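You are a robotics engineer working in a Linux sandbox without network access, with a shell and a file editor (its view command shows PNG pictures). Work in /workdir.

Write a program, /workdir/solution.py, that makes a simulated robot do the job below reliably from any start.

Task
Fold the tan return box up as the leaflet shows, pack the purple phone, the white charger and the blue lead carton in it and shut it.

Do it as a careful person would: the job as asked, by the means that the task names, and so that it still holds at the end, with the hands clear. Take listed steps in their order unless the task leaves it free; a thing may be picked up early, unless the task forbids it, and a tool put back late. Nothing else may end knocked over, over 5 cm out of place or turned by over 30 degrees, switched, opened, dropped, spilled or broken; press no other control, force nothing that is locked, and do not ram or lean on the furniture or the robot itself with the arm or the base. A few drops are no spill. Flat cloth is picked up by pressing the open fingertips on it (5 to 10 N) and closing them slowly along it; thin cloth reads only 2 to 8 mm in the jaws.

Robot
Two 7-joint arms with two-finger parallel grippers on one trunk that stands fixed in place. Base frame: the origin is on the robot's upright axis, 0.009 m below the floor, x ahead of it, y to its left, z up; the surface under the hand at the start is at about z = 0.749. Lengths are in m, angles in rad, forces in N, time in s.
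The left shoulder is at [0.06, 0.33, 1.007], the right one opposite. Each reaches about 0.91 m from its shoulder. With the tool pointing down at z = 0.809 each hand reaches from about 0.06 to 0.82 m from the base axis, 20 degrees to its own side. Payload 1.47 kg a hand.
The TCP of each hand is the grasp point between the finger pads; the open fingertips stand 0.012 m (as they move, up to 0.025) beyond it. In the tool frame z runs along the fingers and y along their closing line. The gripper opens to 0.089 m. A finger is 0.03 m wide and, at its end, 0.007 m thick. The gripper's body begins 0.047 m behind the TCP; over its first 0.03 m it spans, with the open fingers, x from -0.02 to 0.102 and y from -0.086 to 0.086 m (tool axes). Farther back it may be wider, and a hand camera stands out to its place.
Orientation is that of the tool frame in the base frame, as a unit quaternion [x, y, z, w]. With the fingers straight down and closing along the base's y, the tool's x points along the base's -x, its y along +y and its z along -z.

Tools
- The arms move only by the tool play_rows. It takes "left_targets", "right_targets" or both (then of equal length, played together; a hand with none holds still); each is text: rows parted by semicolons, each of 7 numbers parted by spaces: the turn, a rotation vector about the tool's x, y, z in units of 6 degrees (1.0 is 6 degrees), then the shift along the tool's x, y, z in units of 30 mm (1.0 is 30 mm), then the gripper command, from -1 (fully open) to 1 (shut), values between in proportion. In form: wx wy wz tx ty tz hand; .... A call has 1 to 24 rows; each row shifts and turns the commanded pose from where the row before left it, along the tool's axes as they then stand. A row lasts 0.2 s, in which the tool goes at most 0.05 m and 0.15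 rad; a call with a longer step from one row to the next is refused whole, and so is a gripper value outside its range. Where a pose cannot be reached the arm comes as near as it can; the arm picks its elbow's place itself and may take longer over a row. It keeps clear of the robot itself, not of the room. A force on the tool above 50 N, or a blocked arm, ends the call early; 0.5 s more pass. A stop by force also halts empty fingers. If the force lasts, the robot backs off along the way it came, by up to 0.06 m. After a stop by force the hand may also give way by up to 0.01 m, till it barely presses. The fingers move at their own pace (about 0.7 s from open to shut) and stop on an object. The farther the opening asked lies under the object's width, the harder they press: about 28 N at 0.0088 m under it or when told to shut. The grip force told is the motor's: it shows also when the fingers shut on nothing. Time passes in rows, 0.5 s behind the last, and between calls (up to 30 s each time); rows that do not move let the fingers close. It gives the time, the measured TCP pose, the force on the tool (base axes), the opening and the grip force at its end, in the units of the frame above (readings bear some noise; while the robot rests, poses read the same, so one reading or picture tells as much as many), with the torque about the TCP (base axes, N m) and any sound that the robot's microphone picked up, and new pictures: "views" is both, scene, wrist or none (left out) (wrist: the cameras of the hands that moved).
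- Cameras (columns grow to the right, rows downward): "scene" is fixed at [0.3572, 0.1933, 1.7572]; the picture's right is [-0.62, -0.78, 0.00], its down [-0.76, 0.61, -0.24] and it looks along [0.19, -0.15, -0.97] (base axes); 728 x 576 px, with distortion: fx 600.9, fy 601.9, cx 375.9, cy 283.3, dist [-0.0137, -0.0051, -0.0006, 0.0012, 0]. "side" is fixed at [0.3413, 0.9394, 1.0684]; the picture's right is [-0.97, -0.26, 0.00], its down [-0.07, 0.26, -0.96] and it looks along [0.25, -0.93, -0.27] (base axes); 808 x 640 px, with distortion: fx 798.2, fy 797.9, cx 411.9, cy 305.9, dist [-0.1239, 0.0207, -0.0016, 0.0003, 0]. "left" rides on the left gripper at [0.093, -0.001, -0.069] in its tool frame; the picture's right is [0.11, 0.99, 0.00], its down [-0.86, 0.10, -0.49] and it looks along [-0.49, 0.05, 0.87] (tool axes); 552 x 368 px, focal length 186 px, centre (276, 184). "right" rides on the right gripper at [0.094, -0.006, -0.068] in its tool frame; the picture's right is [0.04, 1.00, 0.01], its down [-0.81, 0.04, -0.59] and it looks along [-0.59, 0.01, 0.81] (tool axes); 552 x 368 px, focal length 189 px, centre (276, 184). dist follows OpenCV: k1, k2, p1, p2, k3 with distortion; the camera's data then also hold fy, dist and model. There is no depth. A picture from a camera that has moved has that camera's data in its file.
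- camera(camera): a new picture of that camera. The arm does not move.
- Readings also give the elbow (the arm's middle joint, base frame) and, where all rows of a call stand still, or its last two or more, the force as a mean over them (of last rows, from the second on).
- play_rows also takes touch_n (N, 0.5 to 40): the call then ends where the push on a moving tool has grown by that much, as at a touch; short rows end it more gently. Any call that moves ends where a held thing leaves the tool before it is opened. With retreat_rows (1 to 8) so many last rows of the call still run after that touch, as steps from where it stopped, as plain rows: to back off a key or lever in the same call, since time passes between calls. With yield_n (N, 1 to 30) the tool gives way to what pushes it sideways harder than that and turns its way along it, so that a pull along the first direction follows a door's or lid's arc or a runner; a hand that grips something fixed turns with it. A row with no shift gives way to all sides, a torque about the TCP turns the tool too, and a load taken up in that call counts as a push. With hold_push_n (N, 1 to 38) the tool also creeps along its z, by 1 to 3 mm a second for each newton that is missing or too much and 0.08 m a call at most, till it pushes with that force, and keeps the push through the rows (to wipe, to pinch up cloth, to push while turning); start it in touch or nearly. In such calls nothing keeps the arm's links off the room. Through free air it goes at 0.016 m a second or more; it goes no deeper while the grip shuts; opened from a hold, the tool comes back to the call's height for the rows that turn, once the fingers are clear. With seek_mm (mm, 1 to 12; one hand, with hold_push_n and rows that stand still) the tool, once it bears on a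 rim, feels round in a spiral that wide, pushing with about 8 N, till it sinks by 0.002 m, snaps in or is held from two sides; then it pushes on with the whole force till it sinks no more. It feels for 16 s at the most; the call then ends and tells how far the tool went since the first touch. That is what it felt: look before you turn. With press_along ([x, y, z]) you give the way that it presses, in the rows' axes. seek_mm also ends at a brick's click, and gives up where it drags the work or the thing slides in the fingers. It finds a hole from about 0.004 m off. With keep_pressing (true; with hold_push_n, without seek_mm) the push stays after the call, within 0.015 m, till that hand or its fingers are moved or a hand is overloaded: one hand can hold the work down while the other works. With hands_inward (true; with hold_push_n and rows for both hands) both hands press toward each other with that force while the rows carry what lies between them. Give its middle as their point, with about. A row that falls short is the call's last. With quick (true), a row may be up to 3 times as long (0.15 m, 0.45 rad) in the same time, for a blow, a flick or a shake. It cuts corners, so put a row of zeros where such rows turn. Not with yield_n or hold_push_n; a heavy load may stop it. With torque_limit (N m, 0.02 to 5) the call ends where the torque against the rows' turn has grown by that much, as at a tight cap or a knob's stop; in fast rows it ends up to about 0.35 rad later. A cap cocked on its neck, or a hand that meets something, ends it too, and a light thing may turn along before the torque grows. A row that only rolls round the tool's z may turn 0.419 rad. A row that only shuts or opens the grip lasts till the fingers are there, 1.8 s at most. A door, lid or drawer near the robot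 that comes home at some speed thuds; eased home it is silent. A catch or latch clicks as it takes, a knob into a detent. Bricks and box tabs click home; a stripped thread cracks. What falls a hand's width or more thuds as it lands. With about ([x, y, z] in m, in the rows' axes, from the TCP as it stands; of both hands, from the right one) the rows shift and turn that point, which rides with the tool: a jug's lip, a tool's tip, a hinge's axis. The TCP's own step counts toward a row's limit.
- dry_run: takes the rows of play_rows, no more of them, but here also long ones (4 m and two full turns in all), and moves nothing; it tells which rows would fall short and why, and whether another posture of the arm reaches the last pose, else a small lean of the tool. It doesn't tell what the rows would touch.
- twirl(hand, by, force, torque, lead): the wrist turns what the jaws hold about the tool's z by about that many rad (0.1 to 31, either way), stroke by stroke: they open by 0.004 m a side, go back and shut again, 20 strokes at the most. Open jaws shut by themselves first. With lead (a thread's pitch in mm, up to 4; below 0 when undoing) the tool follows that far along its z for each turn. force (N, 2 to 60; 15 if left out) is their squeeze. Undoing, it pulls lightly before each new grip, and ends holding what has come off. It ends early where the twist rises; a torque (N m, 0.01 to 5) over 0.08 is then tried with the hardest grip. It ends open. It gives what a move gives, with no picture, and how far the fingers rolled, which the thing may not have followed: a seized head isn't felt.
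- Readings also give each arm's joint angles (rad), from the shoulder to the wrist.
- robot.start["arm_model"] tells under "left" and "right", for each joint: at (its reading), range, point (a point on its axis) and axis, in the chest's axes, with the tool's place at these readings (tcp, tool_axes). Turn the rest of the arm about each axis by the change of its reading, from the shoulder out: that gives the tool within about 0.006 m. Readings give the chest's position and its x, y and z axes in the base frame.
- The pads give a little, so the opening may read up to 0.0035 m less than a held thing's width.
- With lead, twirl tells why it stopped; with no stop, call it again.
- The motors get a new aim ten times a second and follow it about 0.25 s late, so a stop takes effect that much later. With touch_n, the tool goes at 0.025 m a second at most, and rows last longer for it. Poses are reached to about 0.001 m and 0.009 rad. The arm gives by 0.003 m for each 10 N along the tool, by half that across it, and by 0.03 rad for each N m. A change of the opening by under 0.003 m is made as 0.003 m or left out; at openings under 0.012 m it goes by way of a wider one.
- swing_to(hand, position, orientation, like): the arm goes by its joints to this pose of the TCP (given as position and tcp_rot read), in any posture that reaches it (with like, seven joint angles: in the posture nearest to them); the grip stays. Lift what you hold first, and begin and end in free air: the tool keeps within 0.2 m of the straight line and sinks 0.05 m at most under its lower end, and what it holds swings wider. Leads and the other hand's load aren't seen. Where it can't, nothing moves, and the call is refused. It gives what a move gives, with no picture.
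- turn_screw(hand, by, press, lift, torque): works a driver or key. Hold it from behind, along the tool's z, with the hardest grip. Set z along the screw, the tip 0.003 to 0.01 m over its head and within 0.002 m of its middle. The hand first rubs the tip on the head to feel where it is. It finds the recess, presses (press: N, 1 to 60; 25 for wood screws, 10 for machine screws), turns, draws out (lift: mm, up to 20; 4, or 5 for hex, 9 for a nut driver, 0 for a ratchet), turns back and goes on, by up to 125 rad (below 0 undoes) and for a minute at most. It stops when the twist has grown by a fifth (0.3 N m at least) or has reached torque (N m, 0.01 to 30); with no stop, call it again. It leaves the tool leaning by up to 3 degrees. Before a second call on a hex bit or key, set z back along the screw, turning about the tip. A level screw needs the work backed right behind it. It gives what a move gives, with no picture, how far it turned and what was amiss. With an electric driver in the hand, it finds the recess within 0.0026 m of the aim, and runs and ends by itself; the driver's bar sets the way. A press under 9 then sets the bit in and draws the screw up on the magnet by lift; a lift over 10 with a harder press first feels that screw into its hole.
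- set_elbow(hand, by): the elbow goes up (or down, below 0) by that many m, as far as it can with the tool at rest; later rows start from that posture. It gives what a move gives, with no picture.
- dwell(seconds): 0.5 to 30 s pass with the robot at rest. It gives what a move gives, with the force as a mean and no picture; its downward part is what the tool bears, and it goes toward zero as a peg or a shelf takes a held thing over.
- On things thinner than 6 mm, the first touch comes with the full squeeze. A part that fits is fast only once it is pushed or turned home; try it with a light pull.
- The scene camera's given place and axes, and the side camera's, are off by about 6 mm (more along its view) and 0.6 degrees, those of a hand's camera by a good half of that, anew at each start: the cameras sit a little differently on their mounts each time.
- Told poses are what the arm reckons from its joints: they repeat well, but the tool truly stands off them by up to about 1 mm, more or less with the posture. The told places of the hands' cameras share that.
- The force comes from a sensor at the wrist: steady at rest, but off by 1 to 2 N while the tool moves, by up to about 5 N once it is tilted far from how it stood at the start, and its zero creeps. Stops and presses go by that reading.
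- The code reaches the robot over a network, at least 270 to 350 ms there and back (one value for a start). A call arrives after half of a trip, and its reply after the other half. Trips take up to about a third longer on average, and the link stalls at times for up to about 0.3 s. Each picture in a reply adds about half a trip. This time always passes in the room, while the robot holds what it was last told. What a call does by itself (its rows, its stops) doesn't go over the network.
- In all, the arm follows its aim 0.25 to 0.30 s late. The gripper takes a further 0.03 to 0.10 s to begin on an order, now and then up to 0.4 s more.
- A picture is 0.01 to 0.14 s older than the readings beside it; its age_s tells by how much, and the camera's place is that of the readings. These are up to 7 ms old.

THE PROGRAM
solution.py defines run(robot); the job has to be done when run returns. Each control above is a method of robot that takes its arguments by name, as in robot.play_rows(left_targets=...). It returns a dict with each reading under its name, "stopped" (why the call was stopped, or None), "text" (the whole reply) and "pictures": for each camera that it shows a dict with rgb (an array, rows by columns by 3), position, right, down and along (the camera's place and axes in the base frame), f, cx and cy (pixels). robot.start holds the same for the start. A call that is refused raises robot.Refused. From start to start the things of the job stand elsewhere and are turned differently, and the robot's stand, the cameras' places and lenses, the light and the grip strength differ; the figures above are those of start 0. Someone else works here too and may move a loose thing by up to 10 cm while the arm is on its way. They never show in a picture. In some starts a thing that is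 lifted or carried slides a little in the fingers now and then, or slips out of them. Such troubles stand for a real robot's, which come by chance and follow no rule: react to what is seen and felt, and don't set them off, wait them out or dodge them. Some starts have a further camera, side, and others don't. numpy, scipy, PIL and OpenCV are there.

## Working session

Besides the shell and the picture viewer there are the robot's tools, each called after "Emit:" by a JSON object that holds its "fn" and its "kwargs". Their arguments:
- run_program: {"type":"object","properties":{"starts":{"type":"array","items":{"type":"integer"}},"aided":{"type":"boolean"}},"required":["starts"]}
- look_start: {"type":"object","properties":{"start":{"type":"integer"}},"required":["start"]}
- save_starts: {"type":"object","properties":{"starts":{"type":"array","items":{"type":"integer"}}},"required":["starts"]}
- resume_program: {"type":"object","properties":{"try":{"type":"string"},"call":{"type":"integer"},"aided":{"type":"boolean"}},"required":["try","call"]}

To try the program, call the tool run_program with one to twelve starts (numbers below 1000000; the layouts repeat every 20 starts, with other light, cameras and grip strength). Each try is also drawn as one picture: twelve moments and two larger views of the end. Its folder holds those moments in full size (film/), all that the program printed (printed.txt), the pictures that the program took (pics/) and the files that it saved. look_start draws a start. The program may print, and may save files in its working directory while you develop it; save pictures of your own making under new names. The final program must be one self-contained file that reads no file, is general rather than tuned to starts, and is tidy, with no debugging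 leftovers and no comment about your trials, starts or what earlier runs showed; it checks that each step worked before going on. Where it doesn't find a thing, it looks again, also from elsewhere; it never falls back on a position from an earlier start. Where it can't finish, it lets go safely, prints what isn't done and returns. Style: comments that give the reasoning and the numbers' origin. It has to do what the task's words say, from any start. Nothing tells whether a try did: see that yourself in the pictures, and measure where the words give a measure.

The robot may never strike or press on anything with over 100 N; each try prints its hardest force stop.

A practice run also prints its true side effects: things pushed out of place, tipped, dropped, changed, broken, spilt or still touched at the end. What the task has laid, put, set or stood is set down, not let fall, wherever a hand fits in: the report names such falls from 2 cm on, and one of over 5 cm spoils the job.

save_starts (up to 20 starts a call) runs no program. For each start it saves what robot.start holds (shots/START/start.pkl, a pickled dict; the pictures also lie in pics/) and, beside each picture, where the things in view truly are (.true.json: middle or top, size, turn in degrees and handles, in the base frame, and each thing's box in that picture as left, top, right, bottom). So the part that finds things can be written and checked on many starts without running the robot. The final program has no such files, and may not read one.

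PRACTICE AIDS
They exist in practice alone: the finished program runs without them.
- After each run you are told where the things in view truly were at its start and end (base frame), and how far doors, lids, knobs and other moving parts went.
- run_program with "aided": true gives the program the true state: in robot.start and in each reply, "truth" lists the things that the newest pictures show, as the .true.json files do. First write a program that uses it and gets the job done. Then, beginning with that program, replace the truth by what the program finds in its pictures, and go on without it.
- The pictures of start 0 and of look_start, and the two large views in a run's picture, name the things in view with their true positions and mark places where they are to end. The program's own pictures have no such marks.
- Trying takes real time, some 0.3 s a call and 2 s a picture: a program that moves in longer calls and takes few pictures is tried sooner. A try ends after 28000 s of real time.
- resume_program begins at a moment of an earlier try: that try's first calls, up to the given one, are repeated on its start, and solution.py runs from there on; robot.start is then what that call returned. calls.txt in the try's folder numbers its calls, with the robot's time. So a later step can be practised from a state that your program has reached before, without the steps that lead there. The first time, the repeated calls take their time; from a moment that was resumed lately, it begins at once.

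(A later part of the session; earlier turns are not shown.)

View /workdir/dev/a.png

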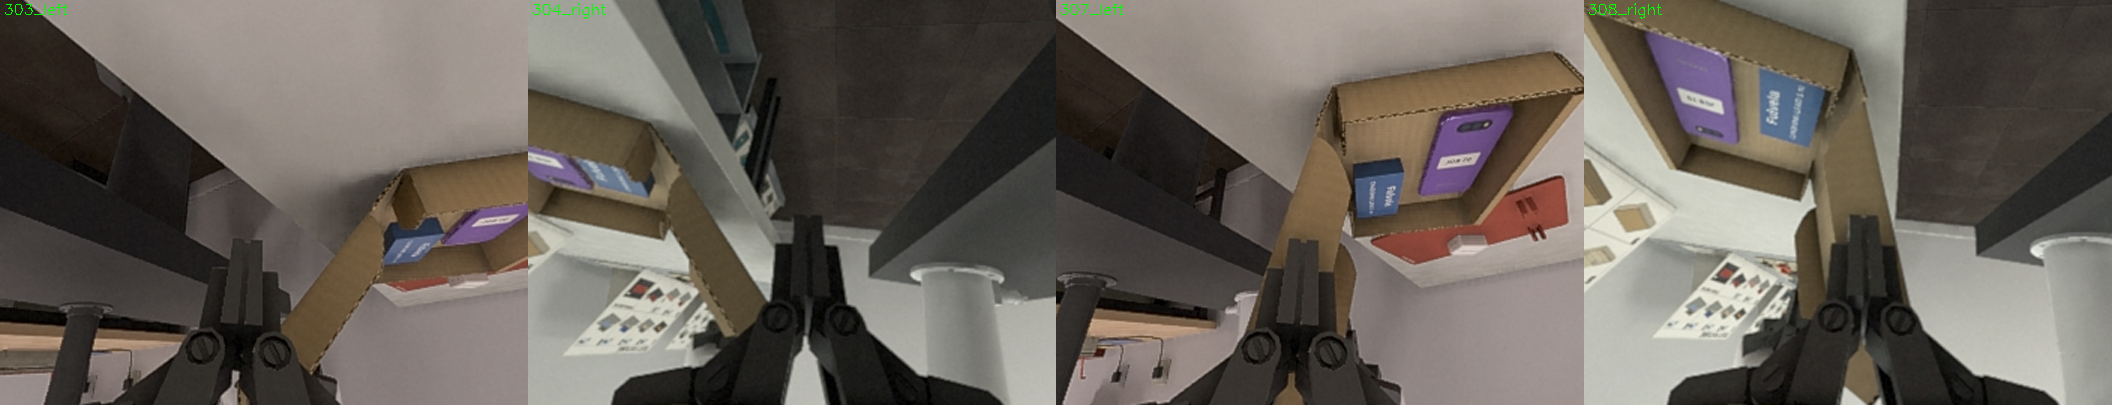

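```bash
cd /workdir && ls && ls runs | tail -20 && cat dev/lib0.py
```

```text
dev
p
pics
runs
shots
solution.py
start0
v
029_start0
030_start0
031_start0
032_start0
033_start0
034_start0
035_start0
036_start0
037_start0
038_start0
039_start0
040_start0
041_start0
042_start0
043_start0
044_start0
045_start0
046_start0
047_start0
048_start0
import numpy as np, cv2, time, pickle, re
from scipy.spatial.transform import Rotation as Rot
np.set_printoptions(precision=1,suppress=True,linewidth=200)
D=np.pi/180
def rv(v): return Rot.from_rotvec(v).as_matrix()
def lg(R): return Rot.from_matrix(R).as_rotvec()
def Rz(a): return rv([0,0,a*D])
def Rx(a): return rv([a*D,0,0])
def Ry(a): return rv([0,a*D,0])
def cs(a): return np.cos(a*D)
def sn(a): return np.sin(a*D)
def down(cam,lean=0,to=0):
    "fingers down, camera side at azimuth cam; then the wrist leans by lean toward azimuth to"
    return rv(A(-sn(to),cs(to),0)*lean*D)@Rz(cam)@np.diag([1.,-1,-1])
def A(*a): return np.array(a,float)
def reach(g): return np.sqrt(55**2-(g/2-9.2)**2)-29.4
MODEL={'left': {'at': [2.17154, -0.76149, -1.60972, 1.6448, -0.7648, 1.48911, -2.51694], 'range': [[-3.05433, 3.05433], [-2.02458, 2.05949], [-3.05433, 3.05433], [-0.05236, 3.15905], [-3.05433, 3.05433], [-1.65806, 3.10669], [-3.05433, 3.05433]], 'point': [[0.06, 0.33, 0.0], [0.06, 0.33, 0.0], [0.1743, 0.4968, 0.2121], [0.2184, 0.4684, 0.2106], [0.5305, 0.3099, 0.2389], [0.5305, 0.3099, 0.2389], [0.5923, 0.2655, 0.142]], 'axis': [[0.0, 0.0, -1.0], [0.8249, -0.5652, 0.0], [-0.39, -0.5693, -0.7238], [0.3766, 0.6186, -0.6895], [-0.8092, 0.5821, 0.0803], [0.584, 0.8117, 0.0008], [-0.0016, 0.0001, 1.0]], 'slides': [False, False, False, False, False, False, False], 'tcp': [0.5926, 0.2655, -0.0078], 'tool_axes': [[-1.0, -0.0009, -0.0016], [-0.0009, 1.0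, -0.0001], [0.0016, -0.0001, -1.0]]}, 'right': {'at': [0.97232, -0.17558, -0.46164, 2.06699, -0.08255, 1.2329, -2.5974], 'range': [[-3.05433, 3.05433], [-2.02458, 2.05949], [-3.05433, 3.05433], [-0.05236, 3.15905], [-3.05433, 3.05433], [-1.65806, 3.10669], [-3.05433, 3.05433]], 'point': [[0.06, -0.33, 0.0], [0.06, -0.33, 0.0], [0.0312, -0.3723, 0.2885], [0.0766, -0.3472, 0.2967], [0.3782, -0.1721, 0.2562], [0.3782, -0.1721, 0.2562], [0.4433, -0.1327, 0.1592]], 'axis': [[0.0, 0.0, 1.0], [-0.8262, 0.5633, 0.0], [-0.0984, -0.1443, 0.9846], [-0.4928, 0.8667, 0.0778], [0.8072, 0.4887, -0.3312], [-0.5179, 0.8554, -0.0001], [0.0003, 0.0001, -1.0]], 'slides': [False, False, False, False, False, False, False], 'tcp': [0.4433, -0.1327, 0.0094], 'tool_axes': [[-1.0, -0.0002, -0.0003], [-0.0002, 1.0, 0.0001], [0.0003, 0.0001, -1.0]]}}
def fk(m,q):
    R=np.eye(3);t=np.zeros(3);ax=[];pt=[]
    for a,p,d in zip(m['axis'],m['point'],np.array(q)-m['at']):
        a=R@a;p=R@p+t;ax.append(a);pt.append(p); S=rv(a*d); R=S@R; t=S@(t-p)+p
    x=R@m['tcp']+t; ax=np.array(ax)
    return x,np.vstack([np.cross(ax,x-np.array(pt)).T,ax.T])
def split(h,R):
    z=-R[:,2]; ax=np.cross([0,0,1],z); n=np.linalg.norm(ax); t=ax/n*np.arctan2(n,z[2]) if n>1e-9 else ax*0
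    x=rv(-t)@R[:,0]; c=np.arctan2(x[1],x[0])/D; lo=150 if h=='left' else -150
    return (c-lo)%360+lo,t

H=('left','right')
class Bot:
    "all in mm; waypoints in the box frame (z=0 table)"
    def __init__(s,robot):
        s.r=robot; s.T={}; s.log=[]; s.o=robot.start; s.take(robot.start)
        if 'left_position' not in s.o: s.take(robot.dwell(seconds=.5))
        s.g={h:1000*s.o[h+'_finger_gap'] if s.o[h+'_gripper_force']<5 else 0 for h in H}
        s.cmd={h:s.pose(h) for h in H}; s.n=0; s.O=A(0,0,0); s.Q=np.eye(3)
    def frame(s,x,y,z,yaw): s.O=A(x,y,z); s.Q=Rz(yaw)
    def tframe(s,z=None):
        b=s.T['box']; c=A(*b['centre'])*1000; y=b['yaw']; num=0;den=0
        for n,q in (('back wall',(0,74.1)),('front wall',(0,-74.1)),('left side',(-94,0)),('right side',(94,0))):
            if n in s.T and s.T[n]['k']==b['k']:
                d=Rz(y).T@(A(*s.T[n]['pivot'])*1000-c); num+=q[0]*d[1]-q[1]*d[0]; den+=q[0]*d[0]+q[1]*d[1]
        if den: y+=np.clip(np.arctan2(num,den)/D,-.5,.5)
        s.frame(c[0],c[1],s.O[2] if z is None else z,y); print('frame',s.O,round(y,2))
    def take(s,o):
        if 'left_position' in o: s.o=o
        s.k=getattr(s,'k',0)+1
        for t in o.get('truth',[]) or []:
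            s.T[t['name'].replace('tan return box ','').replace('tan return ','')]=dict(t,k=s.k)
        return o
    def pose(s,h): return 1000*np.array(s.o[h+'_position']),Rot.from_quat(s.o[h+'_tcp_rot']).as_matrix()
    def F(s,h): return s.Q.T@np.array(s.o[h+'_wrist_force'])
    def W(s,p,R,g=0,at=(0,0,0),step=40,F=None):
        "waypoint: the point 'at' (tool axes, from the middle of the fingertips) lies at p"
        R=s.Q@R; return (s.O+s.Q@A(*p),R,g,A(*at)+A(0,0,reach(g)),step,None if F is None else s.Q@A(*F))
    def tip(s,h,at=(0,0,0),cmd=False):
        p,R=s.cmd[h] if cmd else s.pose(h); return s.Q.T@(p+R@(A(*at)+A(0,0,reach(s.g[h] if cmd else 1000*s.o[h+'_finger_gap'])))-s.O)
    def rel(s,h,d,g=None,step=40):
        p,R=s.cmd[h]; return (p+s.Q@A(*d),R,s.g[h] if g is None else g,A(0,0,0),step,None)
    def play(s,paths,**kw):
        n=max(map(len,paths.values()))
        for i in range(0,n,24):
            a={}; seg={}
            for h,P in paths.items():
                P=P+[P[-1]]*(n-len(P)); p,R=s.cmd[h]; rows=[]; seg[h]=[(p,R)]
                for q,Q,g in P[i:i+24]:
                    rows.append(' '.join('%.5f'%x for x in [*lg(R.T@Q)/(6*D),*R.T@(q-p)/30,np.clip(1-2*g/88.8,-1,1)])); p,R=q,Q; s.g[h]=g; seg[h].append((p,R))
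                a[h+'_targets']=';'.join(rows); s.cmd[h]=(p,R)
            s.take(s.r.play_rows(**a,**kw)); s.n+=1
            extra=[l for l in s.o['text'].split('\n') if not re.match(r'(time_s|left_|right_|chest|(left|right) joints allow|stops so far)',l) and l!=s.o['stopped']]
            if extra: print('   note:',extra)
            if s.o['stopped']:
                print('   stopped:',s.o['stopped'][:32] if 'as much as was asked' in s.o['stopped'] else s.o['stopped'])
                assert 'passed its limit' not in s.o['stopped']
                for h in paths:
                    m=s.pose(h)[0]; best=None
                    for (p,R),(q,Q) in zip(seg[h],seg[h][1:]):
                        t=np.clip((m-p)@(q-p)/max((q-p)@(q-p),1e-9),0,1); c=(p+t*(q-p),R@rv(t*lg(R.T@Q)))
                        e=np.linalg.norm(c[0]-m)+100*np.linalg.norm(lg(c[1].T@s.pose(h)[1]))
                        if best is None or e<best[0]: best=(e,c)
                    s.cmd[h]=best[1] if "row's line" in s.o['stopped'] else s.pose(h)
                if 'left the tool' in s.o['stopped'] and not getattr(s,'carry',0):
                    k=i+int(re.search(r'row (\d+)',s.o['stopped'])[1]) if 'row ' in s.o['stopped'][:20] else i+24
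                    rest={}
                    for h,P in paths.items():
                        P=P[min(k,len(P)-1):]; q,Q,g=P[0]; rest[h]=s.path(h,[(q,Q,g,A(0,0,0),30,None)])+P[1:]
                    for h in H:
                        if h not in paths: q,Q=s.cmd[h]; s.cmd[h]=s.pose(h); rest[h]=s.path(h,[(q,Q,s.g[h],A(0,0,0),30,None)])
                    return s.play(rest,**kw)
                break
        s.log.append(({k:v for k,v in s.o.items() if k not in('pictures',)},dict(s.cmd),list(paths),kw)); pickle.dump(s.log,open('log.pkl','wb'))
        for h in paths:
            e=s.pose(h)[0]-s.cmd[h][0]
            if np.linalg.norm(e)>2.5 and np.linalg.norm(s.F(h))<2.5: print('   off',h,e); s.cmd[h]=s.pose(h)
        return s.o
    def give(s,h,R,at,F):
        x,J=fk(MODEL[h],s.o[h+'_joint angles']); w=np.r_[F,np.cross(R@at/1000,F)]; z=R[:,2]
        Jt=np.vstack([np.cross(np.eye(3),x+[0,0,1.0]).T,np.eye(3)])
        d=J@(J.T@w/A(1540,1210,915,645,430,720,230))+Jt@(Jt.T@w/A(10700,10700,4870))+np.r_[z*(z@F)/3990+(F-z*(z@F))/11090,w[3:]/31.3]
        d*=min(1,.025/max(np.linalg.norm(d[:3]),1e-9))
        return d[:3]*1000,d[3:]
    def path(s,h,W,turn=.13):
        p,R=s.cmd[h]; out=[]
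        for q,Q,g,at,step,F in W:
            if F is not None:
                d,r=s.give(h,Q,at,F); q=q-Q@at+d; Q=rv(r)@Q; q=q+Q@at
            (c0,t0),(c1,t1)=split(h,R),split(h,Q); ang=np.hypot((c1-c0)*D,np.linalg.norm(t1-t0))
            a=p+R@at; n=max(1,int(np.ceil(max(np.linalg.norm(q-a)/step,(np.linalg.norm(q-a)+ang*np.linalg.norm(at))/48,ang/turn)-1e-6)))
            while 1:
                o=[(p,R,g)]
                for k in np.arange(1,n+1)/n:
                    Rk=rv(t0+(t1-t0)*k)@down(c0+(c1-c0)*k); o.append((a+(q-a)*k-Rk@at,Rk,g))
                if max(np.linalg.norm(lg(x[1].T@y[1])) for x,y in zip(o,o[1:]))<.148: break
                n+=1
            out+=o[1:]; p,R=out[-1][:2]
        return out
    def go(s,left=None,right=None,**kw):
        return s.play({h:s.path(h,W) for h,W in(('left',left),('right',right)) if W},**kw)
    def do(s,h,*W,**kw): return s.play({h:s.path(h,W)},**kw)
    def cam(s,*cs):
        for c in cs: s.take(s.r.camera(camera=c)); s.n+=1; s.k-=1
        s.k+=1
    def st(s,tag=''):
        ab=lambda n:''.join(w[0] for w in n.split()).upper() if n!='lid' else 'LID'
        b=s.T['box']
        print(f'[{s.n}] {tag} t={s.o["time_s"]}',*[f'{h[0]}:{s.tip(h)} F{s.F(h)} g{1000*s.o[h+"_finger_gap"]:.1f}' for h in H],
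          ' '.join(f'{ab(n)}={t["now"]:.0f}' for n,t in sorted(s.T.items()) if 'now' in t and t['k']==s.k and abs(t['now'])>.5), '| box',s.Q.T@(A(*b['centre'])*1000-s.O),b['yaw'],b['tilt'],'' if b['k']==s.k else 'old')
```

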